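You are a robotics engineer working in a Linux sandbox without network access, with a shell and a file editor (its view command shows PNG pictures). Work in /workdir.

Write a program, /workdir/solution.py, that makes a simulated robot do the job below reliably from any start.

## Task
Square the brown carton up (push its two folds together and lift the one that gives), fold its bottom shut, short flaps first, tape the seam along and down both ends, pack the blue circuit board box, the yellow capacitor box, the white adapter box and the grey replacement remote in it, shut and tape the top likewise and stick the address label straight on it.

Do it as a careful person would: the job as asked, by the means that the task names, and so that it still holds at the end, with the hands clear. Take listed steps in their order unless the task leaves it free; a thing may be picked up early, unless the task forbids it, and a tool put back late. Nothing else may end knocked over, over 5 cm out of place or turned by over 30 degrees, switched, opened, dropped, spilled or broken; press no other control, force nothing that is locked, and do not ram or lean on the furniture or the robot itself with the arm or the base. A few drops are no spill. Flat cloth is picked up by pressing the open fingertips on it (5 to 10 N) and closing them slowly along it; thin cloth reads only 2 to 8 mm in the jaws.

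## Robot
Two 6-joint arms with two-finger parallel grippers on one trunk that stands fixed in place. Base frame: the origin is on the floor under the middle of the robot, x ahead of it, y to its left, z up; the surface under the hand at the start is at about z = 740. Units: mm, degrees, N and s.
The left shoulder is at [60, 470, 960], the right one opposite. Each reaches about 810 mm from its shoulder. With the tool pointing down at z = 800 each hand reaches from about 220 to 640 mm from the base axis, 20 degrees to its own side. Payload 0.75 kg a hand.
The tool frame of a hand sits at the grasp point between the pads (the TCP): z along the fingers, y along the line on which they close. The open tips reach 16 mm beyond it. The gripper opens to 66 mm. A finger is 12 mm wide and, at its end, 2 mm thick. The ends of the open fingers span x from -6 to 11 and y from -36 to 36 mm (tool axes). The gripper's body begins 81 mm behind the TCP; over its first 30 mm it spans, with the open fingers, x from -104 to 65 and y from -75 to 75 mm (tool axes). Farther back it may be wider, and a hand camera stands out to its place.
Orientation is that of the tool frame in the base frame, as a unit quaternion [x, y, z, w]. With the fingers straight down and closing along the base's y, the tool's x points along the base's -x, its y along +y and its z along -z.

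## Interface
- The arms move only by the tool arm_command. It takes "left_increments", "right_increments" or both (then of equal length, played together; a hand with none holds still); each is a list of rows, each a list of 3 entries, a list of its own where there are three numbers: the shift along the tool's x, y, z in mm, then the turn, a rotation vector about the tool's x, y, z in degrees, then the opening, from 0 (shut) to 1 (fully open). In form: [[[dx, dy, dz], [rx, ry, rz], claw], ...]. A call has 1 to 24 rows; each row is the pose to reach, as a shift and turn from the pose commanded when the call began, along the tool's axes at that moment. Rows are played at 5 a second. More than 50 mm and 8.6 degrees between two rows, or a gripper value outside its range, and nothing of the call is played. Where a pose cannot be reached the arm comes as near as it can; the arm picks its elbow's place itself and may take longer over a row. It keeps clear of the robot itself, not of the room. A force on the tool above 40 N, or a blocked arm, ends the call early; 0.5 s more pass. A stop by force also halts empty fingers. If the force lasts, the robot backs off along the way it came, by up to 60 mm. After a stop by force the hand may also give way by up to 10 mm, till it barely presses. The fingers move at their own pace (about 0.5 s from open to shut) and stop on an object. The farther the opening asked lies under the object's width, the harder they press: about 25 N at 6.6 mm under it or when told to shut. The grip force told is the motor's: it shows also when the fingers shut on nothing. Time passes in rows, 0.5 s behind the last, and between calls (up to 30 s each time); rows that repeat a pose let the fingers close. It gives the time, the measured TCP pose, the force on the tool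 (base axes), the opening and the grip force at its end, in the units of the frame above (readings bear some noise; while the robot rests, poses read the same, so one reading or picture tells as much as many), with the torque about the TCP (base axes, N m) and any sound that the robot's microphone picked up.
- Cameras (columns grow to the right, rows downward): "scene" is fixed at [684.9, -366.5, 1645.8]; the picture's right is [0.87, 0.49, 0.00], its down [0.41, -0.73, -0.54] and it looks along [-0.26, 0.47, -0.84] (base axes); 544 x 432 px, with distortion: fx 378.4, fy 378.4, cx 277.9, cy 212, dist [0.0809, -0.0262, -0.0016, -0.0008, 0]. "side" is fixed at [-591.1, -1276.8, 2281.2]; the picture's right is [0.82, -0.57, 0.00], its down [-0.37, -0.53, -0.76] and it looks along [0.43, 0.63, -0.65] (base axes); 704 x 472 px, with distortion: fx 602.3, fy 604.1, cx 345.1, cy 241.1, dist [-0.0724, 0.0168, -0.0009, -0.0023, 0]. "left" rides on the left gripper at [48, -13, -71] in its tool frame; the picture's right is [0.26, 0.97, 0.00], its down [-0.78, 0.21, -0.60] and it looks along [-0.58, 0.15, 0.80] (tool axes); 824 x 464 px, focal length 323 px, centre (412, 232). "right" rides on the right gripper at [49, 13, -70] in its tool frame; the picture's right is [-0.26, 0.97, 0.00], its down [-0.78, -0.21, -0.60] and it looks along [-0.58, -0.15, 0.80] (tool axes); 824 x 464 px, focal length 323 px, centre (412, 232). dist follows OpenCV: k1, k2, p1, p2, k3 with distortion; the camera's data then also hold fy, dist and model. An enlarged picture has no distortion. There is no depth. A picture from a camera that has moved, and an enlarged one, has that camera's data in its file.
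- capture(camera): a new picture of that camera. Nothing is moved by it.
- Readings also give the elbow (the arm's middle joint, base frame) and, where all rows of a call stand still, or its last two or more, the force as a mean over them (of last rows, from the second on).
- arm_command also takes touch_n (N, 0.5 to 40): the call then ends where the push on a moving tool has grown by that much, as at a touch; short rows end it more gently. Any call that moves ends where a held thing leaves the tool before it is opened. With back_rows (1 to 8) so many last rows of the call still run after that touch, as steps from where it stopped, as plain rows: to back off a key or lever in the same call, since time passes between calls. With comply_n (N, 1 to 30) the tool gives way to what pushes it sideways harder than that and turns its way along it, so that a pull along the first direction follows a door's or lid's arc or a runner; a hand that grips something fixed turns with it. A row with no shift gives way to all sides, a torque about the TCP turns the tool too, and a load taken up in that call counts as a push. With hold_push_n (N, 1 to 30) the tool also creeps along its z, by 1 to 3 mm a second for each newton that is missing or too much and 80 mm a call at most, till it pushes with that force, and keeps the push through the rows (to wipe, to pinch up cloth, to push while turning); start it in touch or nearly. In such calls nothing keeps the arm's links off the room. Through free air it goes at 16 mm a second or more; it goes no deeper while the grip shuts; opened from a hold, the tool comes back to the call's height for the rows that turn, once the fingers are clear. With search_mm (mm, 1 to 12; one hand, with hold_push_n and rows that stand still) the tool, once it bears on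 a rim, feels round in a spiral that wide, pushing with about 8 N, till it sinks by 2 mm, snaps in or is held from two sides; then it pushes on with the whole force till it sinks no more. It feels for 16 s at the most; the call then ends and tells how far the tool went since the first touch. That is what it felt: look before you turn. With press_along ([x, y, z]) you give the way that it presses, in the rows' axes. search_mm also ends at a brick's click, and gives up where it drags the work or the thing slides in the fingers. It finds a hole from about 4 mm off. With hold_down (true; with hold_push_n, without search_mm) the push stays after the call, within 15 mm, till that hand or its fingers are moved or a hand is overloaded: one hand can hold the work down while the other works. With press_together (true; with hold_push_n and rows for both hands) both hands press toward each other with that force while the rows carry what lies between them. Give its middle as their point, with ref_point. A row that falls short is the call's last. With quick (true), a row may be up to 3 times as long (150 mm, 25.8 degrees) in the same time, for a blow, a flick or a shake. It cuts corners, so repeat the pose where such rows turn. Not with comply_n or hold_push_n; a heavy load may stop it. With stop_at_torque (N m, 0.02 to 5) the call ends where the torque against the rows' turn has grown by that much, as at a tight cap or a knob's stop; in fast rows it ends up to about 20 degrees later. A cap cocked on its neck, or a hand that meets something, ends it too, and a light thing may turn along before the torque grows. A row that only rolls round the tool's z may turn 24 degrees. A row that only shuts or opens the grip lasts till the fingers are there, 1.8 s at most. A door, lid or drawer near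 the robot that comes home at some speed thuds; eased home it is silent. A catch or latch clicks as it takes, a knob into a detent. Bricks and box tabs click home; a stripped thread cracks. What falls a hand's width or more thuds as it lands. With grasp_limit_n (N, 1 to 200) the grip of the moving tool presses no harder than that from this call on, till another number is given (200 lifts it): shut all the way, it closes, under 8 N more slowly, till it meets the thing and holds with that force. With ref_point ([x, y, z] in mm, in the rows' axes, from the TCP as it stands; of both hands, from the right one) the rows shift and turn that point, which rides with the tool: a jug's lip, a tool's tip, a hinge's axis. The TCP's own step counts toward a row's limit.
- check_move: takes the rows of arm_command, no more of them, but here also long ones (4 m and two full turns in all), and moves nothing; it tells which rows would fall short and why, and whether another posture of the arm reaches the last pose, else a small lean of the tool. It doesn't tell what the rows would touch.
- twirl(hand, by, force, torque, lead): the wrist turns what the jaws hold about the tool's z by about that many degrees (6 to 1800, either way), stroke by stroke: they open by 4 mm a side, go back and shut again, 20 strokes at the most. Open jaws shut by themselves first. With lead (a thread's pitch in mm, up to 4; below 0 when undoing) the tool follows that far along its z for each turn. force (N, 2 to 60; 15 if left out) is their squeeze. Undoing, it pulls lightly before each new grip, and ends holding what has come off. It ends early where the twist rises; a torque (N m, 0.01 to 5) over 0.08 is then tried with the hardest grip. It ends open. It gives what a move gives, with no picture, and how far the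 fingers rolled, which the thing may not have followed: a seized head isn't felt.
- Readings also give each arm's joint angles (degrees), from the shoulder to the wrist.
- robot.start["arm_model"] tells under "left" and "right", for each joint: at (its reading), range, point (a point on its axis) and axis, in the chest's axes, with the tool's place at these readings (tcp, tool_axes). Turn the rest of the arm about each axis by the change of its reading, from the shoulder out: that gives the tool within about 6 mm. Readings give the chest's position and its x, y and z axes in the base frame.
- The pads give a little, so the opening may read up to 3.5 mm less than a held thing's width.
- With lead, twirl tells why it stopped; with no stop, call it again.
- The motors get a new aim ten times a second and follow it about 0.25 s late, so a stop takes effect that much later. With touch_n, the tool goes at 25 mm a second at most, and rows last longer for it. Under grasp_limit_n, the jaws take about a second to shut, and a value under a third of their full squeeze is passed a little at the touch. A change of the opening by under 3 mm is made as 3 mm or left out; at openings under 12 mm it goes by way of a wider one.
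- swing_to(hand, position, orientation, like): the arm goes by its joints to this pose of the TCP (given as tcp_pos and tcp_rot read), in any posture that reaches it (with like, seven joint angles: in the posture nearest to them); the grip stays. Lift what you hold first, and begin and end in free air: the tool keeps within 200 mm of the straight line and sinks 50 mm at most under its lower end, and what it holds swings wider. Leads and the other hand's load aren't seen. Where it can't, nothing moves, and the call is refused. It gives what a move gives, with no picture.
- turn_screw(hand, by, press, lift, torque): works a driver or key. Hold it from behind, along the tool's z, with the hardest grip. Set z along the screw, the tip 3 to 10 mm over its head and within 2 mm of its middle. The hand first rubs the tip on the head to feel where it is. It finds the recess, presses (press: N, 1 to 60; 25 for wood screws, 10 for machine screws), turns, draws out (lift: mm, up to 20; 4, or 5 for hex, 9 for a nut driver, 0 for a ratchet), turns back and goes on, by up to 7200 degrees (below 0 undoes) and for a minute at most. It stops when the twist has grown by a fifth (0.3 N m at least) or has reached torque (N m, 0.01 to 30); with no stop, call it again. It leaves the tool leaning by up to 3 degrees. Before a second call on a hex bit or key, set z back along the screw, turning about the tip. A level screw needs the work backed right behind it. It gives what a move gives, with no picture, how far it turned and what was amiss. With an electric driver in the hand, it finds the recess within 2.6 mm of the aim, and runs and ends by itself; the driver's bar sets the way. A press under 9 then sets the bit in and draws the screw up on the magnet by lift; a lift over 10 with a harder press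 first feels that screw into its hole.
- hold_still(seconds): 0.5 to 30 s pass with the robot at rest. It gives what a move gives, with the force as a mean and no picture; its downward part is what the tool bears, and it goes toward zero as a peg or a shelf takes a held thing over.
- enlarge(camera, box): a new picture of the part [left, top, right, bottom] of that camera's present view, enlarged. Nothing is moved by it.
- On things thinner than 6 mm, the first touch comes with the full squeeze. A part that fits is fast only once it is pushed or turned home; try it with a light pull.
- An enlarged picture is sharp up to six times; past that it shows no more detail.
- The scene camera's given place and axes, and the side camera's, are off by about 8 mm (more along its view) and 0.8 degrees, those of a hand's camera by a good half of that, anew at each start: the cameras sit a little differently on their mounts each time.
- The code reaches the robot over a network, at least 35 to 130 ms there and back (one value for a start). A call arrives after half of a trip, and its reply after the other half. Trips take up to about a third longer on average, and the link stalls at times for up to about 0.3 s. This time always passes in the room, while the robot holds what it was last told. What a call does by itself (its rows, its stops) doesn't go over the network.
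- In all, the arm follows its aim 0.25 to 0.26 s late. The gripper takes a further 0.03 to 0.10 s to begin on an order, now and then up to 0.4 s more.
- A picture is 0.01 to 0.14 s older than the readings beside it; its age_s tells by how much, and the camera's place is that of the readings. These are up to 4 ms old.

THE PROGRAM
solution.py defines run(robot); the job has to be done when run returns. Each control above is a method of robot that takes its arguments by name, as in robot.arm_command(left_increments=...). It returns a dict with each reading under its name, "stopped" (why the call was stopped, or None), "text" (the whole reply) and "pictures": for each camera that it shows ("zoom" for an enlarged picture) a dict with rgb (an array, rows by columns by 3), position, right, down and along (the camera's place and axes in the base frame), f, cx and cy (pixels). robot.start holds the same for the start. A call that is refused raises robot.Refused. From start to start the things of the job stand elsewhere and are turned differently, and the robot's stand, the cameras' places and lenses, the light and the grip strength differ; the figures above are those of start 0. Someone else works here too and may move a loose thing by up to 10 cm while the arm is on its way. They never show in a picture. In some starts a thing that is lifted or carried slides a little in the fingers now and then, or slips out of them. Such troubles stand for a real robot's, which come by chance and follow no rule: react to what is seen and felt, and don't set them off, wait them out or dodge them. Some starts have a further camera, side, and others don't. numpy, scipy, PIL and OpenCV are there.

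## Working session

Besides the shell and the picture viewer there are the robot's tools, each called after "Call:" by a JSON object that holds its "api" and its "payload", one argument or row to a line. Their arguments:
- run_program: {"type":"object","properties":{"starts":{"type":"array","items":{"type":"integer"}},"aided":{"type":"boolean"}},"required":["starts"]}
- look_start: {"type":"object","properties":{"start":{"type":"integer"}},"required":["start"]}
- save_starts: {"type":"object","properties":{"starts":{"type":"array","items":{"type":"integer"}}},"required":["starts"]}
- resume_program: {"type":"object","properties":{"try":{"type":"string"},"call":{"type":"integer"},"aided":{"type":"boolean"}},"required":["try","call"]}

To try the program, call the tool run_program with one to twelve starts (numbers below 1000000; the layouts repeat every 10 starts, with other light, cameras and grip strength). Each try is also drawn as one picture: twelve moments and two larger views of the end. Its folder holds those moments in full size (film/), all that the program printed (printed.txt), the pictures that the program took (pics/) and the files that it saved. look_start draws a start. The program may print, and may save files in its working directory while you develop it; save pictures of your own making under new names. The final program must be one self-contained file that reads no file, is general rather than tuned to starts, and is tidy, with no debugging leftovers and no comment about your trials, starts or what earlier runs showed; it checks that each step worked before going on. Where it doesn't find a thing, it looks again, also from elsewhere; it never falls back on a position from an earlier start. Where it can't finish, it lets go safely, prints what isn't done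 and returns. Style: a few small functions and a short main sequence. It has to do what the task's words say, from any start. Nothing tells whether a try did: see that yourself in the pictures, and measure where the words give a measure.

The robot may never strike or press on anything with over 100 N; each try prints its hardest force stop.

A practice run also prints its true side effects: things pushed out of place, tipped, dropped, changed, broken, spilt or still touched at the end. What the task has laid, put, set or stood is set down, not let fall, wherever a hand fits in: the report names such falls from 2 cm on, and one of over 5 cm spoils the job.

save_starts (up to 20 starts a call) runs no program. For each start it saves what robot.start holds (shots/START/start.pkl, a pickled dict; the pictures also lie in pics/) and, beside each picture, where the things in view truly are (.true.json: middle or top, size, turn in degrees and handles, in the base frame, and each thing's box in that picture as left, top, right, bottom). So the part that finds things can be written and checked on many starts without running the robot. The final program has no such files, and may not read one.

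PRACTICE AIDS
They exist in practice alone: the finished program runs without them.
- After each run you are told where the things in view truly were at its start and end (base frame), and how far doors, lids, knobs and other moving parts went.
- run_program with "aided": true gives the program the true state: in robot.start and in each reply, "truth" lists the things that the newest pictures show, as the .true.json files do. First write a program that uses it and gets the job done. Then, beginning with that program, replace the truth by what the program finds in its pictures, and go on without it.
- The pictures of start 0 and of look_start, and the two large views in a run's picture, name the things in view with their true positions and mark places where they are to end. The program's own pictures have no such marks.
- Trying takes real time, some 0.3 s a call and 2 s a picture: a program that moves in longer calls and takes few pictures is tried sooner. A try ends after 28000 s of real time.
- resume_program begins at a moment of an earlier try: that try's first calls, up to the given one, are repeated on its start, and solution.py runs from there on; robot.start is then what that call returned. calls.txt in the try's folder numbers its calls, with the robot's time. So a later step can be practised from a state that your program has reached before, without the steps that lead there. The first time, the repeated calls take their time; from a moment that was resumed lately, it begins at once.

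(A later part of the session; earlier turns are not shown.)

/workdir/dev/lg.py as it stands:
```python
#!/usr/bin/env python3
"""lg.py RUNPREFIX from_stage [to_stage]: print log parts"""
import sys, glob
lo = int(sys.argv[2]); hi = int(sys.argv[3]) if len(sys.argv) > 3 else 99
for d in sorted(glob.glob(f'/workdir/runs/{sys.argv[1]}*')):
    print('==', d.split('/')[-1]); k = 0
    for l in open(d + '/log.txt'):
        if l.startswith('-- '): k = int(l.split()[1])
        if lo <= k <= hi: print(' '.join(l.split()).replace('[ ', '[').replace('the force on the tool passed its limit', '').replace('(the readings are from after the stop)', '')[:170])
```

Call:
{"api": "run_program", "payload": {
  "starts": [20,21,22,23,24,25,26,27,28,29],
  "aided": true
}}

```text
start 20: the program ran to its end; ended at 1938 s after 885 calls; force stops 1, the hardest at 42 N; side effects: none; picture: runs/072_start20/film.png
truly, at the start (base frame, mm): brown carton middle [383.0, 173.0, 742.0], turned -71.0 degrees; blue circuit board box middle [421.0, 536.0, 753.0], turned 1.0 degrees; brown carton inside top [341.0, 158.0, 818.0], turned -71.0 degrees; yellow capacitor box middle [404.0, 434.0, 755.0], turned -85.0 degrees; white adapter box middle [517.0, 406.0, 757.0], turned -98.0 degrees; grey replacement remote middle [389.0, -308.0, 749.0], turned -174.0 degrees; address label middle [603.0, 457.0, 815.0], turned -85.0 degrees; brown carton back bottom flap middle [348.0, 2.0, 751.0], turned to 0.0 degrees (shut 90.0, open 0.0); brown carton back wall middle [432.0, 31.0, 751.0], turned to 178.0 degrees (shut 90.0, open 0.0); brown carton front bottom flap middle [299.0, 144.0, 742.0], turned to 0.0 degrees (shut 90.0, open 0.0); brown carton back top flap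 middle [516.0, 60.0, 751.0], turned to 0.0 degrees (shut 90.0, open 0.0); red tape gun middle [474.0, -123.0, 769.0], turned -7.0 degrees; brown carton left bottom flap middle [292.0, 178.0, 748.0], turned to 0.0 degrees (shut 90.0, open 0.0); brown carton left wall middle [372.0, 206.0, 748.0], turned to 2.0 degrees (shut 90.0, open 0.0); brown carton front top flap middle [468.0, 201.0, 742.0], turned to 0.0 degrees (shut 90.0, open 0.0); brown carton left top flap middle [452.0, 233.0, 748.0], turned to 0.0 degrees (shut 90.0, open 0.0)
truly, at the end (base frame, mm): brown carton middle [458.0, 42.0, 792.0], turned -179.0 degrees; blue circuit board box middle [454.0, 120.0, 756.0], turned -89.0 degrees; brown carton inside top [457.0, 119.0, 748.0], turned -179.0 degrees; yellow capacitor box middle [523.0, 121.0, 762.0], turned -88.0 degrees; white adapter box middle [378.0, 124.0, 764.0], turned -90.0 degrees; grey replacement remote middle [461.0, 111.0, 789.0], turned -180.0 degrees; address label middle [458.0, 85.0, 845.0], turned -87.0 degrees; brown carton back top flap middle [450.0, 157.0, 843.0], turned to 90.1 degrees (shut 90.0, open 0.0); green polish jar middle [322.0, -538.0, 769.0], turned -90.0 degrees; red screen brush middle [318.0, -478.0, 785.0], turned -90.0 degrees; brown carton right top flap middle [380.0, 119.0, 839.0], turned to 89.9 degrees (shut 90.0, open 0.0); brown carton back wall middle [450.0, 195.0, 792.0], turned to 92.5 degrees (shut 90.0, open 0.0); brown carton left top flap middle [528.0, 118.0, 839.0], turned to 89.9 degrees (shut 90.0, open 0.0); brown carton front top flap middle [458.0, 80.0, 843.0], turned to 90.2 degrees (shut 90.0, open 0.0); brown carton right wall middle [342.0, 117.0, 792.0], turned to 87.5 degrees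 (shut 90.0, open 0.0); brown carton back bottom flap middle [450.0, 157.0, 742.0], turned to 90.0 degrees (shut 90.0, open 0.0)
truly, parts that move: brown carton back bottom flap turns from 90 (shut) to 0 (open) degrees: 0 at the start, -2.5 to 90.4 on the way, 90 at the end; brown carton back wall turns from 90 (shut) to 0 (open) degrees: 178 at the start, 45 to 178 on the way, 92.5 at the end; brown carton front bottom flap turns from 90 (shut) to 0 (open) degrees: 0 at the start, -1.5 to 90.4 on the way, 90 at the end; brown carton back top flap turns from 90 (shut) to 0 (open) degrees: 0 at the start, -94 to 90.3 on the way, 90.1 at the end; brown carton left bottom flap turns from 90 (shut) to 0 (open) degrees: 0 at the start, -0.1 to 142.8 on the way, 89.7 at the end; brown carton left wall turns from 90 (shut) to 0 (open) degrees: 2 at the start, 2 to 135 on the way, 87.5 at the end; brown carton front top flap turns from 90 (shut) to 0 (open) degrees: 0 at the start, -94.9 to 90.3 on the way, 90.2 at the end; brown carton left top flap turns from 90 (shut) to 0 (open) degrees: 0 at the start, -70.3 to 122.5 on the way, 89.9 at the end

start 21: the program ran to its end; ended at 309 s after 173 calls; force stops 0; side effects: none; picture: runs/072_start21/film.png
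truly, at the start (base frame, mm): brown carton middle [434.0, 219.0, 742.0], turned -74.0 degrees; blue circuit board box middle [373.0, 432.0, 753.0], turned -88.0 degrees; brown carton inside top [391.0, 206.0, 818.0], turned -74.0 degrees; yellow capacitor box middle [481.0, 403.0, 755.0], turned 22.0 degrees; white adapter box middle [512.0, 499.0, 757.0], turned 15.0 degrees; grey replacement remote middle [482.0, -283.0, 749.0], turned -173.0 degrees; address label middle [688.0, 494.0, 815.0], turned -123.0 degrees; brown carton back bottom flap middle [391.0, 50.0, 751.0], turned to 0.0 degrees (shut 90.0, open 0.0); brown carton right bottom flap middle [405.0, 18.0, 744.0], turned to -0.0 degrees (shut 90.0, open 0.0); brown carton front bottom flap middle [349.0, 194.0, 742.0], turned to 0.0 degrees (shut 90.0, open 0.0); brown carton back wall middle [477.0, 75.0, 751.0], turned to 178.0 degrees (shut 90.0, open 0.0); brown carton right wall middle [487.0, 41.0, 744.0], turned to 2.0 degrees (shut 90.0, open 0.0); brown carton left bottom flap middle [343.0, 229.0, 748.0], turned to 0.0 degrees (shut 90.0, open 0.0); brown carton left wall middle [424.0, 253.0, 748.0], turned to 2.0 degrees (shut 90.0, open 0.0); red tape gun middle [497.0, -147.0, 769.0], turned 11.0 degrees; brown carton back top flap middle [562.0, 101.0, 751.0], turned to 0.0 degrees (shut 90.0, open 0.0)
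truly, at the end (base frame, mm): blue circuit board box middle [373.0, 432.0, 753.0], turned -88.0 degrees; brown carton inside top [391.0, 206.0, 818.0], turned -74.0 degrees; yellow capacitor box middle [481.0, 403.0, 755.0], turned 22.0 degrees; white adapter box middle [512.0, 499.0, 757.0], turned 15.0 degrees; grey replacement remote middle [482.0, -283.0, 749.0], turned -173.0 degrees; address label middle [688.0, 494.0, 815.0], turned -123.0 degrees; red screen brush middle [368.0, -478.0, 785.0], turned -90.0 degrees; brown carton left wall middle [424.0, 253.0, 748.0], turned to 2.0 degrees (shut 90.0, open 0.0); brown carton left bottom flap middle [343.0, 229.0, 748.0], turned to 0.0 degrees (shut 90.0, open 0.0); brown carton left top flap middle [505.0, 277.0, 748.0], turned to 0.0 degrees (shut 90.0, open 0.0); brown carton front bottom flap middle [349.0, 194.0, 742.0], turned to 0.0 degrees (shut 90.0, open 0.0); brown carton front top flap middle [519.0, 244.0, 742.0], turned to 0.0 degrees (shut 90.0, open 0.0); brown carton back wall middle [477.0, 75.0, 751.0], turned to 178.0 degrees (shut 90.0, open 0.0); brown carton back bottom flap middle [391.0, 50.0, 751.0], turned to 0.0 degrees (shut 90.0, open 0.0); brown carton back top flap middle [562.0, 101.0, 751.0], turned to 0.0 degrees (shut 90.0, open 0.0); screen care caddy middle [552.0, -465.0, 755.0], turned -90.0 degrees
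truly, parts that move: brown carton back bottom flap turns from 90 (shut) to 0 (open) degrees: 0 at the start, 0 to 0 on the way, 0 at the end; brown carton right bottom flap turns from 90 (shut) to 0 (open) degrees: -0 at the start, -0 to -0 on the way, -0 at the end; brown carton front bottom flap turns from 90 (shut) to 0 (open) degrees: 0 at the start, 0 to 0 on the way, 0 at the end; brown carton back wall turns from 90 (shut) to 0 (open) degrees: 178 at the start, 178 to 178 on the way, 178 at the end; brown carton right wall turns from 90 (shut) to 0 (open) degrees: 2 at the start, 2 to 2 on the way, 2 at the end; brown carton left bottom flap turns from 90 (shut) to 0 (open) degrees: 0 at the start, 0 to 0 on the way, 0 at the end; brown carton left wall turns from 90 (shut) to 0 (open) degrees: 2 at the start, 2 to 2 on the way, 2 at the end; brown carton back top flap turns from 90 (shut) to 0 (open) degrees: 0 at the start, 0 to 0 on the way, 0 at the end
TROUBLE at stage 1 308.6 given up []

start 22: the program ran to its end; ended at 1904 s after 879 calls; force stops 0; side effects: none; picture: runs/072_start22/film.png
truly, at the start (base frame, mm): blue circuit board box middle [407.0, 483.0, 753.0], turned -96.0 degrees; brown carton inside top [460.0, 241.0, 818.0], turned -111.0 degrees; yellow capacitor box middle [521.0, 541.0, 755.0], turned 51.0 degrees; white adapter box middle [526.0, 425.0, 757.0], turned -94.0 degrees; grey replacement remote middle [469.0, -316.0, 749.0], turned 173.0 degrees; address label middle [679.0, 530.0, 815.0], turned -93.0 degrees; brown carton right bottom flap middle [357.0, 82.0, 744.0], turned to -0.0 degrees (shut 90.0, open 0.0); brown carton back bottom flap middle [366.0, 116.0, 751.0], turned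 to 0.0 degrees (shut 90.0, open 0.0); brown carton right wall middle [436.0, 52.0, 744.0], turned to 2.0 degrees (shut 90.0, open 0.0); brown carton back wall middle [449.0, 85.0, 751.0], turned to 178.0 degrees (shut 90.0, open 0.0); brown carton right top flap middle [516.0, 22.0, 744.0], turned to -0.0 degrees (shut 90.0, open 0.0); brown carton back top flap middle [532.0, 53.0, 751.0], turned to 0.0 degrees (shut 90.0, open 0.0); brown carton left bottom flap middle [435.0, 288.0, 748.0], turned to 0.0 degrees (shut 90.0, open 0.0); red tape gun middle [502.0, -151.0, 769.0], turned 0.0 degrees; brown carton front bottom flap middle [419.0, 256.0, 742.0], turned to 0.0 degrees (shut 90.0, open 0.0); brown carton left wall middle [514.0, 258.0, 748.0], turned to 2.0 degrees (shut 90.0, open 0.0)
truly, at the end (base frame, mm): brown carton middle [450.0, 48.0, 792.0], turned -179.0 degrees; blue circuit board box middle [446.0, 130.0, 756.0], turned -90.0 degrees; brown carton inside top [449.0, 125.0, 748.0], turned -179.0 degrees; yellow capacitor box middle [519.0, 127.0, 762.0], turned 90.0 degrees; white adapter box middle [376.0, 131.0, 764.0], turned -86.0 degrees; grey replacement remote middle [452.0, 113.0, 789.0], turned -178.0 degrees; address label middle [450.0, 95.0, 845.0], turned -89.0 degrees; brown carton back top flap middle [444.0, 163.0, 843.0], turned to 90.1 degrees (shut 90.0, open 0.0); brown carton right top flap middle [373.0, 125.0, 839.0], turned to 89.9 degrees (shut 90.0, open 0.0); green polish jar middle [372.0, -538.0, 769.0], turned -90.0 degrees; brown carton back wall middle [444.0, 202.0, 792.0], turned to 91.7 degrees (shut 90.0, open 0.0); red screen brush middle [368.0, -478.0, 785.0], turned -90.0 degrees; brown carton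 front top flap middle [449.0, 86.0, 843.0], turned to 90.2 degrees (shut 90.0, open 0.0); brown carton left top flap middle [521.0, 124.0, 839.0], turned to 89.9 degrees (shut 90.0, open 0.0); brown carton right wall middle [335.0, 124.0, 792.0], turned to 88.3 degrees (shut 90.0, open 0.0); brown carton back bottom flap middle [444.0, 163.0, 742.0], turned to 90.0 degrees (shut 90.0, open 0.0)
truly, parts that move: brown carton right bottom flap turns from 90 (shut) to 0 (open) degrees: -0 at the start, -0 to 153.5 on the way, 89.7 at the end; brown carton back bottom flap turns from 90 (shut) to 0 (open) degrees: 0 at the start, -2.5 to 90.5 on the way, 90 at the end; brown carton right wall turns from 90 (shut) to 0 (open) degrees: 2 at the start, 2 to 135 on the way, 88.3 at the end; brown carton back wall turns from 90 (shut) to 0 (open) degrees: 178 at the start, 45 to 178 on the way, 91.7 at the end; brown carton right top flap turns from 90 (shut) to 0 (open) degrees: -0 at the start, -67 to 119.9 on the way, 89.9 at the end; brown carton back top flap turns from 90 (shut) to 0 (open) degrees: 0 at the start, -93.3 to 90.9 on the way, 90.1 at the end; brown carton left bottom flap turns from 90 (shut) to 0 (open) degrees: 0 at the start, -0.4 to 143.6 on the way, 89.7 at the end; brown carton front bottom flap turns from 90 (shut) to 0 (open) degrees: 0 at the start, -1.5 to 90.4 on the way, 90 at the end

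start 23: the program ran to its end; ended at 2157 s after 983 calls; force stops 0; side effects: none; picture: runs/072_start23/film.png
truly, at the start (base frame, mm): brown carton middle [421.0, 206.0, 742.0], turned -83.0 degrees; blue circuit board box middle [354.0, 543.0, 753.0], turned 30.0 degrees; brown carton inside top [376.0, 201.0, 818.0], turned -83.0 degrees; yellow capacitor box middle [340.0, 414.0, 755.0], turned -103.0 degrees; white adapter box middle [496.0, 416.0, 757.0], turned -49.0 degrees; grey replacement remote middle [451.0, -303.0, 749.0], turned -15.0 degrees; address label middle [614.0, 496.0, 815.0], turned -73.0 degrees; brown carton back bottom flap middle [350.0, 47.0, 751.0], turned to 0.0 degrees (shut 90.0, open 0.0); brown carton right bottom flap middle [358.0, 13.0, 744.0], turned to -0.0 degrees (shut 90.0, open 0.0); brown carton back wall middle [438.0, 57.0, 751.0], turned to 178.0 degrees (shut 90.0, open 0.0); brown carton right wall middle [442.0, 22.0, 744.0], turned to 2.0 degrees (shut 90.0, open 0.0); brown carton front bottom flap middle [333.0, 196.0, 742.0], turned to 0.0 degrees (shut 90.0, open 0.0); brown carton left bottom flap middle [332.0, 231.0, 748.0], turned to 0.0 degrees (shut 90.0, open 0.0); brown carton back top flap middle [526.0, 68.0, 751.0], turned to 0.0 degrees (shut 90.0, open 0.0); brown carton right top flap middle [527.0, 32.0, 744.0], turned to -0.0 degrees (shut 90.0, open 0.0); red tape gun middle [466.0, -152.0, 769.0], turned 0.0 degrees
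truly, at the end (base frame, mm): brown carton middle [447.0, 42.0, 792.0], turned -180.0 degrees; blue circuit board box middle [446.0, 119.0, 756.0], turned 90.0 degrees; brown carton inside top [447.0, 119.0, 748.0], turned -180.0 degrees; yellow capacitor box middle [517.0, 120.0, 762.0], turned -89.0 degrees; white adapter box middle [375.0, 123.0, 764.0], turned -89.0 degrees; grey replacement remote middle [440.0, 111.0, 789.0], turned 1.0 degrees; address label middle [452.0, 86.0, 845.0], turned -90.0 degrees; brown carton back top flap middle [444.0, 158.0, 843.0], turned to 90.1 degrees (shut 90.0, open 0.0); green polish jar middle [322.0, -538.0, 769.0], turned -90.0 degrees; red screen brush middle [318.0, -478.0, 785.0], turned -90.0 degrees; brown carton right top flap middle [372.0, 119.0, 839.0], turned to 89.9 degrees (shut 90.0, open 0.0); brown carton back wall middle [444.0, 196.0, 792.0], turned to 90.8 degrees (shut 90.0, open 0.0); brown carton left top flap middle [519.0, 119.0, 839.0], turned to 89.9 degrees (shut 90.0, open 0.0); brown carton front top flap middle [447.0, 80.0, 843.0], turned to 90.2 degrees (shut 90.0, open 0.0); brown carton right wall middle [334.0, 118.0, 792.0], turned to 89.2 degrees (shut 90.0, open 0.0); brown carton back bottom flap middle [444.0, 158.0, 742.0], turned to 90.0 degrees (shut 90.0, open 0.0)
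truly, parts that move: brown carton back bottom flap turns from 90 (shut) to 0 (open) degrees: 0 at the start, -3 to 90.5 on the way, 90 at the end; brown carton right bottom flap turns from 90 (shut) to 0 (open) degrees: -0 at the start, -0 to 153.6 on the way, 89.7 at the end; brown carton back wall turns from 90 (shut) to 0 (open) degrees: 178 at the start, 45 to 178 on the way, 90.8 at the end; brown carton right wall turns from 90 (shut) to 0 (open) degrees: 2 at the start, 2 to 135 on the way, 89.2 at the end; brown carton front bottom flap turns from 90 (shut) to 0 (open) degrees: 0 at the start, -1.5 to 90.6 on the way, 90 at the end; brown carton left bottom flap turns from 90 (shut) to 0 (open) degrees: 0 at the start, -0.9 to 143.8 on the way, 89.7 at the end; brown carton back top flap turns from 90 (shut) to 0 (open) degrees: 0 at the start, -93.3 to 91.1 on the way, 90.1 at the end; brown carton right top flap turns from 90 (shut) to 0 (open) degrees: -0 at the start, -68.1 to 119.9 on the way, 89.9 at the end

start 24: the program ran to its end; ended at 1967 s after 886 calls; force stops 0; side effects: none; picture: runs/072_start24/film.png
truly, at the start (base frame, mm): brown carton middle [346.0, 217.0, 742.0], turned -85.0 degrees; blue circuit board box middle [347.0, 505.0, 753.0], turned 112.0 degrees; brown carton inside top [301.0, 213.0, 818.0], turned -85.0 degrees; yellow capacitor box middle [499.0, 377.0, 755.0], turned 68.0 degrees; white adapter box middle [491.0, 510.0, 757.0], turned -87.0 degrees; grey replacement remote middle [446.0, -279.0, 749.0], turned -151.0 degrees; address label middle [638.0, 473.0, 815.0], turned -58.0 degrees; brown carton back bottom flap middle [270.0, 60.0, 751.0], turned to 0.0 degrees (shut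 90.0, open 0.0); brown carton right bottom flap middle [277.0, 25.0, 744.0], turned to -0.0 degrees (shut 90.0, open 0.0); brown carton back wall middle [359.0, 68.0, 751.0], turned to 178.0 degrees (shut 90.0, open 0.0); brown carton right wall middle [362.0, 32.0, 744.0], turned to 2.0 degrees (shut 90.0, open 0.0); brown carton back top flap middle [447.0, 75.0, 751.0], turned to 0.0 degrees (shut 90.0, open 0.0); brown carton front bottom flap middle [257.0, 209.0, 742.0], turned to 0.0 degrees (shut 90.0, open 0.0); red tape gun middle [414.0, -108.0, 769.0], turned -6.0 degrees; brown carton left wall middle [343.0, 252.0, 748.0], turned to 2.0 degrees (shut 90.0, open 0.0); brown carton left bottom flap middle [258.0, 245.0, 748.0], turned to 0.0 degrees (shut 90.0, open 0.0)
truly, at the end (base frame, mm): brown carton middle [450.0, 49.0, 792.0], turned 180.0 degrees; blue circuit board box middle [449.0, 127.0, 756.0], turned 90.0 degrees; brown carton inside top [450.0, 126.0, 748.0], turned 180.0 degrees; yellow capacitor box middle [517.0, 127.0, 762.0], turned 89.0 degrees; white adapter box middle [379.0, 128.0, 764.0], turned -93.0 degrees; grey replacement remote middle [453.0, 116.0, 789.0], turned -179.0 degrees; address label middle [452.0, 90.0, 845.0], turned -90.0 degrees; brown carton back top flap middle [447.0, 164.0, 843.0], turned to 90.0 degrees (shut 90.0, open 0.0); green polish jar middle [272.0, -538.0, 769.0], turned -90.0 degrees; red screen brush middle [268.0, -478.0, 785.0], turned -90.0 degrees; brown carton right top flap middle [375.0, 126.0, 839.0], turned to 89.9 degrees (shut 90.0, open 0.0); brown carton back wall middle [447.0, 202.0, 792.0], turned to 91.3 degrees (shut 90.0, open 0.0); brown carton front top flap middle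 [450.0, 87.0, 843.0], turned to 90.2 degrees (shut 90.0, open 0.0); brown carton left top flap middle [523.0, 125.0, 839.0], turned to 89.9 degrees (shut 90.0, open 0.0); brown carton right wall middle [337.0, 126.0, 792.0], turned to 88.7 degrees (shut 90.0, open 0.0); brown carton back bottom flap middle [447.0, 164.0, 742.0], turned to 90.0 degrees (shut 90.0, open 0.0)
truly, parts that move: brown carton back bottom flap turns from 90 (shut) to 0 (open) degrees: 0 at the start, -2.5 to 90.4 on the way, 90 at the end; brown carton right bottom flap turns from 90 (shut) to 0 (open) degrees: -0 at the start, -0 to 152.3 on the way, 89.7 at the end; brown carton back wall turns from 90 (shut) to 0 (open) degrees: 178 at the start, 45 to 178 on the way, 91.3 at the end; brown carton right wall turns from 90 (shut) to 0 (open) degrees: 2 at the start, 2 to 135 on the way, 88.7 at the end; brown carton back top flap turns from 90 (shut) to 0 (open) degrees: 0 at the start, -93.4 to 90.3 on the way, 90 at the end; brown carton front bottom flap turns from 90 (shut) to 0 (open) degrees: 0 at the start, -1.5 to 90.5 on the way, 90 at the end; brown carton left wall turns from 90 (shut) to 0 (open) degrees: 2 at the start, 2 to 135 on the way, 88.7 at the end; brown carton left bottom flap turns from 90 (shut) to 0 (open) degrees: 0 at the start, 0 to 142.2 on the way, 89.7 at the end

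start 25: the program ran to its end; ended at 1938 s after 891 calls; force stops 0; side effects: none; picture: runs/072_start25/film.png
truly, at the start (base frame, mm): brown carton middle [492.0, 212.0, 742.0], turned -87.0 degrees; blue circuit board box middle [491.0, 544.0, 753.0], turned 179.0 degrees; brown carton inside top [448.0, 209.0, 818.0], turned -87.0 degrees; yellow capacitor box middle [354.0, 436.0, 755.0], turned 43.0 degrees; white adapter box middle [509.0, 400.0, 757.0], turned -35.0 degrees; grey replacement remote middle [486.0, -249.0, 749.0], turned -179.0 degrees; address label middle [654.0, 465.0, 815.0], turned -111.0 degrees; brown carton back bottom flap middle [411.0, 57.0, 751.0], turned to 0.0 degrees (shut 90.0, open 0.0); brown carton right bottom flap middle [417.0, 22.0, 744.0], turned to -0.0 degrees (shut 90.0, open 0.0); brown carton left bottom flap middle [405.0, 242.0, 748.0], turned to 0.0 degrees (shut 90.0, open 0.0); brown carton left wall middle [490.0, 247.0, 748.0], turned to 2.0 degrees (shut 90.0, open 0.0); brown carton back wall middle [500.0, 62.0, 751.0], turned to 178.0 degrees (shut 90.0, open 0.0); brown carton front bottom flap middle [403.0, 207.0, 742.0], turned to 0.0 degrees (shut 90.0, open 0.0); red tape gun middle [462.0, -118.0, 769.0], turned 9.0 degrees; brown carton left top flap middle [575.0, 251.0, 748.0], turned to 0.0 degrees (shut 90.0, open 0.0); label feeder middle [678.0, 456.0, 777.0], turned -111.0 degrees
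truly, at the end (base frame, mm): brown carton middle [456.0, 46.0, 792.0], turned -180.0 degrees; blue circuit board box middle [452.0, 127.0, 756.0], turned 90.0 degrees; brown carton inside top [456.0, 123.0, 748.0], turned -180.0 degrees; yellow capacitor box middle [525.0, 127.0, 762.0], turned 88.0 degrees; white adapter box middle [380.0, 125.0, 764.0], turned -91.0 degrees; grey replacement remote middle [457.0, 116.0, 789.0], turned -180.0 degrees; address label middle [456.0, 95.0, 845.0], turned -91.0 degrees; brown carton back top flap middle [450.0, 162.0, 843.0], turned to 90.1 degrees (shut 90.0, open 0.0); green polish jar middle [322.0, -538.0, 769.0], turned -90.0 degrees; red screen brush middle [318.0, -478.0, 785.0], turned -90.0 degrees; brown carton right top flap middle [379.0, 124.0, 839.0], turned to 89.9 degrees (shut 90.0, open 0.0); brown carton back wall middle [450.0, 200.0, 792.0], turned to 92.5 degrees (shut 90.0, open 0.0); brown carton front top flap middle [456.0, 84.0, 843.0], turned to 90.2 degrees (shut 90.0, open 0.0); brown carton left top flap middle [527.0, 122.0, 839.0], turned to 89.9 degrees (shut 90.0, open 0.0); brown carton right wall middle [341.0, 123.0, 792.0], turned to 87.5 degrees (shut 90.0, open 0.0); brown carton back bottom flap middle [450.0, 162.0, 742.0], turned to 90.0 degrees (shut 90.0, open 0.0)
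truly, parts that move: brown carton back bottom flap turns from 90 (shut) to 0 (open) degrees: 0 at the start, -2.7 to 90.4 on the way, 90 at the end; brown carton right bottom flap turns from 90 (shut) to 0 (open) degrees: -0 at the start, -0 to 152.3 on the way, 89.7 at the end; brown carton left bottom flap turns from 90 (shut) to 0 (open) degrees: 0 at the start, -0.8 to 142.4 on the way, 89.7 at the end; brown carton left wall turns from 90 (shut) to 0 (open) degrees: 2 at the start, 2 to 135 on the way, 87.5 at the end; brown carton back wall turns from 90 (shut) to 0 (open) degrees: 178 at the start, 45 to 178 on the way, 92.5 at the end; brown carton front bottom flap turns from 90 (shut) to 0 (open) degrees: 0 at the start, -1.5 to 90.4 on the way, 90 at the end; brown carton left top flap turns from 90 (shut) to 0 (open) degrees: 0 at the start, -70.2 to 122.6 on the way, 89.9 at the end; brown carton back top flap turns from 90 (shut) to 0 (open) degrees: 0 at the start, -94.6 to 90.3 on the way, 90.1 at the end

start 26: the program ran to its end; ended at 3016 s after 1182 calls; force stops 0; side effects: so gun is still touched; picture: runs/072_start26/film.png
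truly, at the start (base frame, mm): blue circuit board box middle [369.0, 466.0, 753.0], turned -83.0 degrees; brown carton inside top [477.0, 229.0, 818.0], turned -95.0 degrees; yellow capacitor box middle [471.0, 470.0, 755.0], turned -104.0 degrees; white adapter box middle [558.0, 489.0, 757.0], turned -82.0 degrees; grey replacement remote middle [599.0, -285.0, 749.0], turned -13.0 degrees; address label middle [664.0, 526.0, 815.0], turned -114.0 degrees; brown carton back bottom flap middle [419.0, 84.0, 751.0], turned to 0.0 degrees (shut 90.0, open 0.0); brown carton right bottom flap middle [420.0, 49.0, 744.0], turned to -0.0 degrees (shut 90.0, open 0.0); brown carton back wall middle [508.0, 76.0, 751.0], turned to 178.0 degrees (shut 90.0, open 0.0); brown carton right wall middle [504.0, 41.0, 744.0], turned to 2.0 degrees (shut 90.0, open 0.0); brown carton front bottom flap middle [433.0, 234.0, 742.0], turned to 0.0 degrees (shut 90.0, open 0.0); brown carton left bottom flap middle [441.0, 268.0, 748.0], turned to 0.0 degrees (shut 90.0, open 0.0); red tape gun middle [512.0, -128.0, 769.0], turned -13.0 degrees; brown carton right top flap middle [589.0, 33.0, 744.0], turned to -0.0 degrees (shut 90.0, open 0.0); brown carton left wall middle [525.0, 260.0, 748.0], turned to 2.0 degrees (shut 90.0, open 0.0); brown carton back top flap middle [596.0, 67.0, 751.0], turned to 0.0 degrees (shut 90.0, open 0.0)
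truly, at the end (base frame, mm): brown carton middle [347.0, -175.0, 866.0], turned -22.0 degrees; blue circuit board box middle [369.0, 466.0, 753.0], turned -83.0 degrees; brown carton inside top [376.0, -104.0, 911.0], turned -22.0 degrees; yellow capacitor box middle [471.0, 470.0, 755.0], turned -104.0 degrees; white adapter box middle [558.0, 489.0, 757.0], turned -82.0 degrees; grey replacement remote middle [599.0, -285.0, 749.0], turned -13.0 degrees; address label middle [664.0, 526.0, 815.0], turned -114.0 degrees; green polish jar middle [372.0, -538.0, 769.0], turned -90.0 degrees; red screen brush middle [368.0, -478.0, 785.0], turned -90.0 degrees; brown carton back bottom flap middle [410.0, -38.0, 955.0], turned to 3.2 degrees (shut 90.0, open 0.0); brown carton back wall middle [411.0, -35.0, 866.0], turned to 92.4 degrees (shut 90.0, open 0.0); brown carton left bottom flap middle [310.0, -79.0, 914.0], turned to 88.7 degrees (shut 90.0, open 0.0); screen care caddy middle [552.0, -465.0, 755.0], turned -90.0 degrees; brown carton left wall middle [275.0, -63.0, 866.0], turned to 87.6 degrees (shut 90.0, open 0.0)
truly, parts that move: brown carton back bottom flap turns from 90 (shut) to 0 (open) degrees: 0 at the start, -2.5 to 3.4 on the way, 3.2 at the end; brown carton right bottom flap turns from 90 (shut) to 0 (open) degrees: -0 at the start, -0 to 154 on the way, 91.7 at the end; brown carton back wall turns from 90 (shut) to 0 (open) degrees: 178 at the start, 45 to 178 on the way, 92.4 at the end; brown carton right wall turns from 90 (shut) to 0 (open) degrees: 2 at the start, 2 to 135 on the way, 87.6 at the end; brown carton front bottom flap turns from 90 (shut) to 0 (open) degrees: 0 at the start, -1.5 to 90.3 on the way, 53.3 at the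 end; brown carton left bottom flap turns from 90 (shut) to 0 (open) degrees: 0 at the start, 0 to 143.1 on the way, 88.7 at the end; brown carton right top flap turns from 90 (shut) to 0 (open) degrees: -0 at the start, -0 to 1.1 on the way, 1.1 at the end; brown carton left wall turns from 90 (shut) to 0 (open) degrees: 2 at the start, 2 to 135 on the way, 87.6 at the end
TROUBLE at stage 6 3015.4 given up []

start 27: the program ran to its end; ended at 1962 s after 874 calls; force stops 0; side effects: none; picture: runs/072_start27/film.png
truly, at the start (base frame, mm): brown carton middle [452.0, 243.0, 742.0], turned -83.0 degrees; blue circuit board box middle [336.0, 538.0, 753.0], turned 1.0 degrees; brown carton inside top [408.0, 238.0, 818.0], turned -83.0 degrees; yellow capacitor box middle [385.0, 432.0, 755.0], turned 24.0 degrees; white adapter box middle [535.0, 427.0, 757.0], turned -117.0 degrees; grey replacement remote middle [392.0, -286.0, 749.0], turned -144.0 degrees; address label middle [645.0, 498.0, 815.0], turned -76.0 degrees; brown carton back bottom flap middle [382.0, 84.0, 751.0], turned to 0.0 degrees (shut 90.0, open 0.0); brown carton right bottom flap middle [390.0, 50.0, 744.0], turned to -0.0 degrees (shut 90.0, open 0.0); brown carton back wall middle [470.0, 95.0, 751.0], turned to 178.0 degrees (shut 90.0, open 0.0); brown carton right wall middle [475.0, 60.0, 744.0], turned to 2.0 degrees (shut 90.0, open 0.0); brown carton front bottom flap middle [364.0, 233.0, 742.0], turned to 0.0 degrees (shut 90.0, open 0.0); brown carton left bottom flap middle [364.0, 268.0, 748.0], turned to 0.0 degrees (shut 90.0, open 0.0); red tape gun middle [439.0, -129.0, 769.0], turned -5.0 degrees; brown carton left wall middle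 [448.0, 278.0, 748.0], turned to 2.0 degrees (shut 90.0, open 0.0); brown carton right top flap middle [559.0, 70.0, 744.0], turned to -0.0 degrees (shut 90.0, open 0.0)
truly, at the end (base frame, mm): brown carton middle [455.0, 44.0, 792.0], turned -180.0 degrees; blue circuit board box middle [451.0, 124.0, 756.0], turned -90.0 degrees; brown carton inside top [455.0, 121.0, 748.0], turned -180.0 degrees; yellow capacitor box middle [523.0, 121.0, 762.0], turned -90.0 degrees; white adapter box middle [370.0, 123.0, 764.0], turned -90.0 degrees; grey replacement remote middle [457.0, 115.0, 789.0], turned -178.0 degrees; address label middle [457.0, 87.0, 845.0], turned -90.0 degrees; brown carton back top flap middle [448.0, 159.0, 843.0], turned to 90.0 degrees (shut 90.0, open 0.0); green polish jar middle [322.0, -538.0, 769.0], turned -90.0 degrees; red screen brush middle [318.0, -478.0, 785.0], turned -90.0 degrees; brown carton right top flap middle [378.0, 122.0, 839.0], turned to 89.9 degrees (shut 90.0, open 0.0); brown carton back wall middle [448.0, 198.0, 792.0], turned to 92.6 degrees (shut 90.0, open 0.0); brown carton left top flap middle [525.0, 120.0, 839.0], turned to 89.9 degrees (shut 90.0, open 0.0); brown carton front top flap middle [455.0, 82.0, 843.0], turned to 90.2 degrees (shut 90.0, open 0.0); brown carton right wall middle [340.0, 120.0, 792.0], turned to 87.4 degrees (shut 90.0, open 0.0); brown carton back bottom flap middle [448.0, 159.0, 742.0], turned to 90.0 degrees (shut 90.0, open 0.0)
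truly, parts that move: brown carton back bottom flap turns from 90 (shut) to 0 (open) degrees: 0 at the start, -3 to 90.4 on the way, 90 at the end; brown carton right bottom flap turns from 90 (shut) to 0 (open) degrees: -0 at the start, -0 to 153.1 on the way, 89.7 at the end; brown carton back wall turns from 90 (shut) to 0 (open) degrees: 178 at the start, 45 to 178 on the way, 92.6 at the end; brown carton right wall turns from 90 (shut) to 0 (open) degrees: 2 at the start, 2 to 135 on the way, 87.4 at the end; brown carton front bottom flap turns from 90 (shut) to 0 (open) degrees: 0 at the start, -1.5 to 90.4 on the way, 90 at the end; brown carton left bottom flap turns from 90 (shut) to 0 (open) degrees: 0 at the start, -0.7 to 143.5 on the way, 89.7 at the end; brown carton left wall turns from 90 (shut) to 0 (open) degrees: 2 at the start, 2 to 135 on the way, 87.4 at the end; brown carton right top flap turns from 90 (shut) to 0 (open) degrees: -0 at the start, -68.5 to 120.1 on the way, 89.9 at the end

start 28: the program ran to its end; ended at 2269 s after 1070 calls; force stops 1, the hardest at 48 N; side effects: none; picture: runs/072_start28/film.png
truly, at the start (base frame, mm): brown carton middle [412.0, 220.0, 742.0], turned -91.0 degrees; blue circuit board box middle [409.0, 531.0, 753.0], turned -24.0 degrees; brown carton inside top [367.0, 221.0, 818.0], turned -91.0 degrees; yellow capacitor box middle [395.0, 392.0, 755.0], turned -31.0 degrees; white adapter box middle [513.0, 410.0, 757.0], turned -62.0 degrees; grey replacement remote middle [383.0, -254.0, 749.0], turned 172.0 degrees; address label middle [653.0, 489.0, 815.0], turned -105.0 degrees; brown carton back bottom flap middle [321.0, 71.0, 751.0], turned to 0.0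 degrees (shut 90.0, open 0.0); brown carton right bottom flap middle [325.0, 36.0, 744.0], turned to -0.0 degrees (shut 90.0, open 0.0); brown carton back wall middle [410.0, 70.0, 751.0], turned to 178.0 degrees (shut 90.0, open 0.0); brown carton right wall middle [410.0, 35.0, 744.0], turned to 2.0 degrees (shut 90.0, open 0.0); brown carton front bottom flap middle [323.0, 221.0, 742.0], turned to 0.0 degrees (shut 90.0, open 0.0); brown carton left bottom flap middle [327.0, 256.0, 748.0], turned to 0.0 degrees (shut 90.0, open 0.0); brown carton back top flap middle [499.0, 69.0, 751.0], turned to 0.0 degrees (shut 90.0, open 0.0); brown carton right top flap middle [494.0, 34.0, 744.0], turned to -0.0 degrees (shut 90.0, open 0.0); brown carton left wall middle [412.0, 255.0, 748.0], turned to 2.0 degrees (shut 90.0, open 0.0)
truly, at the end (base frame, mm): brown carton middle [458.0, 42.0, 792.0], turned 180.0 degrees; blue circuit board box middle [456.0, 118.0, 756.0], turned -90.0 degrees; brown carton inside top [458.0, 119.0, 748.0], turned 180.0 degrees; yellow capacitor box middle [527.0, 121.0, 762.0], turned -89.0 degrees; white adapter box middle [386.0, 122.0, 764.0], turned -91.0 degrees; grey replacement remote middle [463.0, 108.0, 789.0], turned 179.0 degrees; address label middle [459.0, 89.0, 845.0], turned -91.0 degrees; brown carton back top flap middle [456.0, 158.0, 843.0], turned to 90.1 degrees (shut 90.0, open 0.0); green polish jar middle [322.0, -538.0, 769.0], turned -90.0 degrees; red screen brush middle [318.0, -478.0, 785.0], turned -90.0 degrees; brown carton right top flap middle [384.0, 120.0, 839.0], turned to 89.9 degrees (shut 90.0, open 0.0); brown carton back wall middle [457.0, 196.0, 792.0], turned to 90.9 degrees (shut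 90.0, open 0.0); brown carton front top flap middle [458.0, 80.0, 843.0], turned to 90.2 degrees (shut 90.0, open 0.0); brown carton left top flap middle [531.0, 118.0, 839.0], turned to 89.9 degrees (shut 90.0, open 0.0); brown carton right wall middle [345.0, 120.0, 792.0], turned to 89.1 degrees (shut 90.0, open 0.0); brown carton back bottom flap middle [456.0, 158.0, 742.0], turned to 90.0 degrees (shut 90.0, open 0.0)
truly, parts that move: brown carton back bottom flap turns from 90 (shut) to 0 (open) degrees: 0 at the start, -2.5 to 90.5 on the way, 90 at the end; brown carton right bottom flap turns from 90 (shut) to 0 (open) degrees: -0 at the start, -0 to 152.8 on the way, 89.7 at the end; brown carton back wall turns from 90 (shut) to 0 (open) degrees: 178 at the start, 45 to 178 on the way, 90.9 at the end; brown carton right wall turns from 90 (shut) to 0 (open) degrees: 2 at the start, 2 to 135 on the way, 89.1 at the end; brown carton front bottom flap turns from 90 (shut) to 0 (open) degrees: 0 at the start, -1.5 to 90.6 on the way, 90 at the end; brown carton left bottom flap turns from 90 (shut) to 0 (open) degrees: 0 at the start, 0 to 143 on the way, 89.7 at the end; brown carton back top flap turns from 90 (shut) to 0 (open) degrees: 0 at the start, -92 to 90.3 on the way, 90.1 at the end; brown carton right top flap turns from 90 (shut) to 0 (open) degrees: -0 at the start, -72.1 to 119.9 on the way, 89.9 at the end

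start 29: the program ran to its end; ended at 1970 s after 873 calls; force stops 0; side effects: none; picture: runs/072_start29/film.png
truly, at the start (base frame, mm): blue circuit board box middle [363.0, 502.0, 753.0], turned -114.0 degrees; brown carton inside top [457.0, 215.0, 818.0], turned -90.0 degrees; yellow capacitor box middle [492.0, 550.0, 755.0], turned -37.0 degrees; white adapter box middle [484.0, 421.0, 757.0], turned -75.0 degrees; grey replacement remote middle [468.0, -314.0, 749.0], turned 9.0 degrees; address label middle [672.0, 475.0, 815.0], turned -90.0 degrees; brown carton back bottom flap middle [413.0, 65.0, 751.0], turned to 0.0 degrees (shut 90.0, open 0.0); brown carton right bottom flap middle [417.0, 30.0, 744.0], turned to -0.0 degrees (shut 90.0, open 0.0); brown carton back wall middle [502.0, 65.0, 751.0], turned to 178.0 degrees (shut 90.0, open 0.0); brown carton front bottom flap middle [413.0, 215.0, 742.0], turned to 0.0 degrees (shut 90.0, open 0.0); brown carton left bottom flap middle [417.0, 250.0, 748.0], turned to 0.0 degrees (shut 90.0, open 0.0); red tape gun middle [511.0, -140.0, 769.0], turned 0.0 degrees; brown carton back top flap middle [591.0, 65.0, 751.0], turned to 0.0 degrees (shut 90.0, open 0.0); brown carton left wall middle [502.0, 250.0, 748.0], turned to 2.0 degrees (shut 90.0, open 0.0); brown carton front top flap middle [591.0, 215.0, 742.0], turned to 0.0 degrees (shut 90.0, open 0.0); brown carton left top flap middle [587.0, 250.0, 748.0], turned to 0.0 degrees (shut 90.0, open 0.0)
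truly, at the end (base frame, mm): brown carton middle [457.0, 43.0, 792.0], turned 179.0 degrees; blue circuit board box middle [455.0, 125.0, 756.0], turned -91.0 degrees; brown carton inside top [458.0, 120.0, 748.0], turned 179.0 degrees; yellow capacitor box middle [528.0, 123.0, 762.0], turned -92.0 degrees; white adapter box middle [384.0, 126.0, 764.0], turned -91.0 degrees; grey replacement remote middle [448.0, 112.0, 789.0], turned 0.0 degrees; address label middle [459.0, 85.0, 845.0], turned -92.0 degrees; brown carton back top flap middle [454.0, 159.0, 843.0], turned to 90.0 degrees (shut 90.0, open 0.0); brown carton right top flap middle [382.0, 122.0, 839.0], turned to 89.8 degrees (shut 90.0, open 0.0); green polish jar middle [372.0, -538.0, 769.0], turned -90.0 degrees; brown carton back wall middle [455.0, 197.0, 792.0], turned to 91.6 degrees (shut 90.0, open 0.0); red screen brush middle [368.0, -478.0, 785.0], turned -90.0 degrees; brown carton front top flap middle [457.0, 81.0, 843.0], turned to 90.1 degrees (shut 90.0, open 0.0); brown carton left top flap middle [529.0, 118.0, 839.0], turned to 89.8 degrees (shut 90.0, open 0.0); brown carton right wall middle [344.0, 121.0, 792.0], turned to 88.4 degrees (shut 90.0, open 0.0); brown carton back bottom flap middle [454.0, 159.0, 742.0], turned to 90.0 degrees (shut 90.0, open 0.0)
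truly, parts that move: brown carton back bottom flap turns from 90 (shut) to 0 (open) degrees: 0 at the start, -3.1 to 90.4 on the way, 90 at the end; brown carton right bottom flap turns from 90 (shut) to 0 (open) degrees: -0 at the start, -0 to 150.8 on the way, 89.7 at the end; brown carton back wall turns from 90 (shut) to 0 (open) degrees: 178 at the start, 45 to 178 on the way, 91.6 at the end; brown carton front bottom flap turns from 90 (shut) to 0 (open) degrees: 0 at the start, -1.5 to 90.4 on the way, 90 at the end; brown carton left bottom flap turns from 90 (shut) to 0 (open) degrees: 0 at the start, -0.2 to 142.8 on the way, 89.7 at the end; brown carton back top flap turns from 90 (shut) to 0 (open) degrees: 0 at the start, -90.9 to 90.3 on the way, 90 at the end; brown carton left wall turns from 90 (shut) to 0 (open) degrees: 2 at the start, 2 to 135 on the way, 88.4 at the end; brown carton front top flap turns from 90 (shut) to 0 (open) degrees: 0 at the start, -94.9 to 90.3 on the way, 90.1 at the end
```

```bash
cd /workdir/dev; ./lg.py 072_start21 0 1 | cut -c1-200 | head -30; ./lg.py 072_start26 5 6 | cut -c1-200 | head -32
```

```text
== 072_start21
-- 0 calibrate
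calibration 11089 0.17 1044 3180
-- 1 clear_gun_away
1 150s gun [500.7 -150.1 798.2 10.9] q0.92 2 | red ta[497 -147 769]y11.0t0
2 176s gun [499.1 -150.8 797.5 11. ] q0.94 2 | red ta[497 -147 769]y11.0t0
3 185s lift r:e[-1 2 -7]F[6 6 -11]w22 ROLLER[430 21 -26] lean41 tilt84 yaw160 red ta[497 -145 789]y11.0t6 w2
STOP 187.5 stopped in row 7 (right hand): the held thing left the tool; the commanded pose is now the measured one
RAISE stopped in row 7 (right hand): the held thing left the tool ['clear_gun_away', 'take_gun', 'shift', 'go', 'move']
clear_gun_away: stopped in row 7 (right hand): the held thing left the tool
WITHDRAW 187.5
4 188s mishap r:e[0 0 0]F[0 0 0]w0 ROLLER[422 -15 -31] lean-90 tilt90 yaw113 blue c[373 432 753]y-88.0t0 yellow[481 403 755]y22.0t0 white [512 499 757]y15.0t0 grey r[482 
5 204s gun [463.4 -201.3 798.5 31.4] q0.92 2 | red ta[461 -199 769]y31.0t0
RAISE the right hand cannot reach [427. -244. 906.] ['travel', 'go', 'move', 'plan', 'order']
clear_gun_away: the right hand cannot reach [427. -244. 906.]
WITHDRAW 220.1
6 220s mishap r:e[0 0 75]F[4 -1 4]w66 blue c[373 432 753]y-88.0t0 yellow[481 403 755]y22.0t0 white [512 499 757]y15.0t0 grey r[482 -283 749]y-173.0t0 addres[688 494 815]y
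7 243s gun [464.3 -202.4 799.1 30.8] q0.91 2 | red ta[461 -199 769]y31.0t0
RAISE the right hand cannot reach [427. -245. 906.] ['travel', 'go', 'move', 'plan', 'order']
clear_gun_away: the right hand cannot reach [427. -245. 906.]
WITHDRAW 259.7
8 260s mishap r:e[1 0 75]F[3 0 4]w66 blue c[373 432 753]y-88.0t0 yellow[481 403 755]y22.0t0 white [512 499 757]y15.0t0 grey r[482 -283 749]y-173.0t0 addres[688 494 815]y-
9 283s gun [463.1 -202.4 798.6 30.6] q0.91 2 | red ta[461 -199 769]y31.0t0
RAISE the right hand cannot reach [426. -245. 906.] ['travel', 'go', 'move', 'plan', 'order']
clear_gun_away: the right hand cannot reach [426. -245. 906.]
WITHDRAW 292.4
10 292s mishap r:e[0 1 75]F[2 0 4]w66 blue c[373 432 753]y-88.0t0 yellow[481 403 755]y22.0t0 white [512 499 757]y15.0t0 grey r[482 -283 749]y-173.0t0 addres[688 494 815]y
RAISE given up ['_run_module_as_main', '_run_code']
TROUBLE at stage 1 308.6 given up
== 072_start26
-- 5 stand_up
20 438s box [440.6 42.3 -1.5 91.5 56.7 4.7 80.4 78.6] q0.89 3 | c[444 28 742]y-92t0 w92
21 438s lying [449.6 33. 740.7 87.5 89.1] q0.94 3 | c[444 28 742]y-92t0 w92
22 466s pinch l:e[1 0 2]F[-3 4 6]w2 c[444 28 742]y-92t0 w92
23 474s hang l:e[0 1 -12]F[6 -8 0]w2 c[356 -139 990]y-26t115 w92
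24 478s level l:e[0 3 -3]F[-4 9 -2]w2 c[360 -132 870]y-25t90 w91
25 490s box [394.4 -57.7 -23.4 89.7 7.4 -2.2 9.1 -5.1] q0.95 3 | c[357 -131 866]y-25t90 w90
-- 6 shut_and_tape
26 490s box [394.7 -57.5 -23.1 89.7 7.8 -2.5 9.4 -5.2] q0.95 3 | c[357 -131 866]y-25t90 w90
27 519s ends l:e[-3 1 -2]F[9 -11 2]w0 r:e[2 -2 -1]F[-14 -7 4]w0 c[359 -133 866]y-19t90 lb143 rb154 w93
28 627s box [390.7 -58.2 -17.8 87.8 86.8 79. 6.5 -5.4] q0.95 3 | c[359 -134 866]y-20t90 lb86 rb94 w88
29 663s box [404.3 -66.3 -25.2 88.4 86.6 77.2 7. -6. ] q0.95 3 | c[361 -138 866]y-26t90 w87 lb86 rb94
30 686s both l:e[-1 9 -23]F[1 2 2]w0 r:e[-5 -1 -8]F[-2 -3 7]w0 c[337 -178 866]y-27t90 fb90 bb3 w88 rb93 lb90 ft4
31 729s box [381.5 -104.5 -26.3 88.6 81.2 72.9 12.8 54.8] q0.95 3 | c[337 -178 866]y-27t90 fb53 w88 bb3 rb93 lb89
32 764s box [402.7 -64.5 -24.8 88.3 79.7 84.1 11.4 55.2] q0.95 3 | c[360 -136 866]y-26t90 bb3 w87 lb89 rb93 fb53
33 787s both l:e[-2 5 -22]F[1 0 3]w0 r:e[-2 -1 -9]F[0 -1 4]w0 c[342 -184 866]y-23t90 bb3 w87 fb88 rb93 lb90 ft8
34 830s box [380.6 -107.8 -21.5 87.9 80. 82.2 13.5 57.4] q0.95 3 | c[341 -186 866]y-23t90 w87 fb53 rb93 lb89 ft4
35 867s box [403.8 -65.3 -24.6 88.4 83. 76.2 11.7 55.6] q0.95 3 | c[361 -138 866]y-26t90 w87 lb89 rb93 fb53
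36 890s both l:e[1 8 -11]F[2 0 6]w0 r:e[-3 1 -6]F[1 0 4]w0 c[343 -181 866]y-24t90 bb3 fb87 w87 rb93 lb90 ft6
37 933s box [383.3 -104.9 -22.3 87.7 74.4 82.1 14. 53.9] q0.95 3 | c[342 -182 866]y-24t90 w87 fb53 rb93 lb90 ft5
38 968s box [402.8 -64.5 -24.8 87.9 84.6 74.4 11.5 56. ] q0.95 3 | c[360 -136 866]y-26t90 w87 lb89 rb93 fb53
39 991s both l:e[-3 5 -25]F[1 0 3]w0 r:e[-2 0 -7]F[2 -1 5]w0 c[341 -183 866]y-24t90 bb3 w87 fb86 rb93 lb90 ft7
40 1035s box [382. -103.4 -23. 88. 77.7 76.4 14. 53.7] q0.95 3 | c[341 -181 866]y-24t90 w87 fb53 bb3 rb93 lb90 ft5
41 1071s box [404.1 -66.1 -24.6 87.9 77.8 70.8 12. 55.6] q0.95 3 | c[361 -139 866]y-26t90 bb3 w87 rb93 lb89 fb53 ft3
42 1095s both l:e[-3 6 -26]F[1 0 3]w0 r:e[-1 2 -6]F[2 1 6]w0 c[342 -184 866]y-23t90 w87 fb85 rb93 lb90 ft8
RAISE the flaps do not stay folded ['_run_module_as_main', '_run_code', 'shut_and_tape', 'fold_flaps', 'tries']
shut_and_tape: the flaps do not stay folded
WITHDRAW 1128.2
43 1128s mishap l:e[1 -3 -7]F[1 -1 -4]w0 r:e[3 -1 -3]F[1 1 -6]w0 c[341 -186 866]y-23t90 blue c[369 466 753]y-83.0t0 yellow[471 470 755]y-104.0t0 white [558 489 757]y-82.0
44 1143s box [381.1 -106.6 -22. 87.8 78.1 76.9 15.1 57.3] q0.95 3 | c[341 -186 866]y-23t90 fb53 rb92 lb89 w87 ft6
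45 1178s box [403. -64.7 -25. 88. 77.6 74.6 12.5 55. ] q0.95 3 | c[360 -139 866]y-26t90 w87 lb89 rb92 fb53 ft4
```

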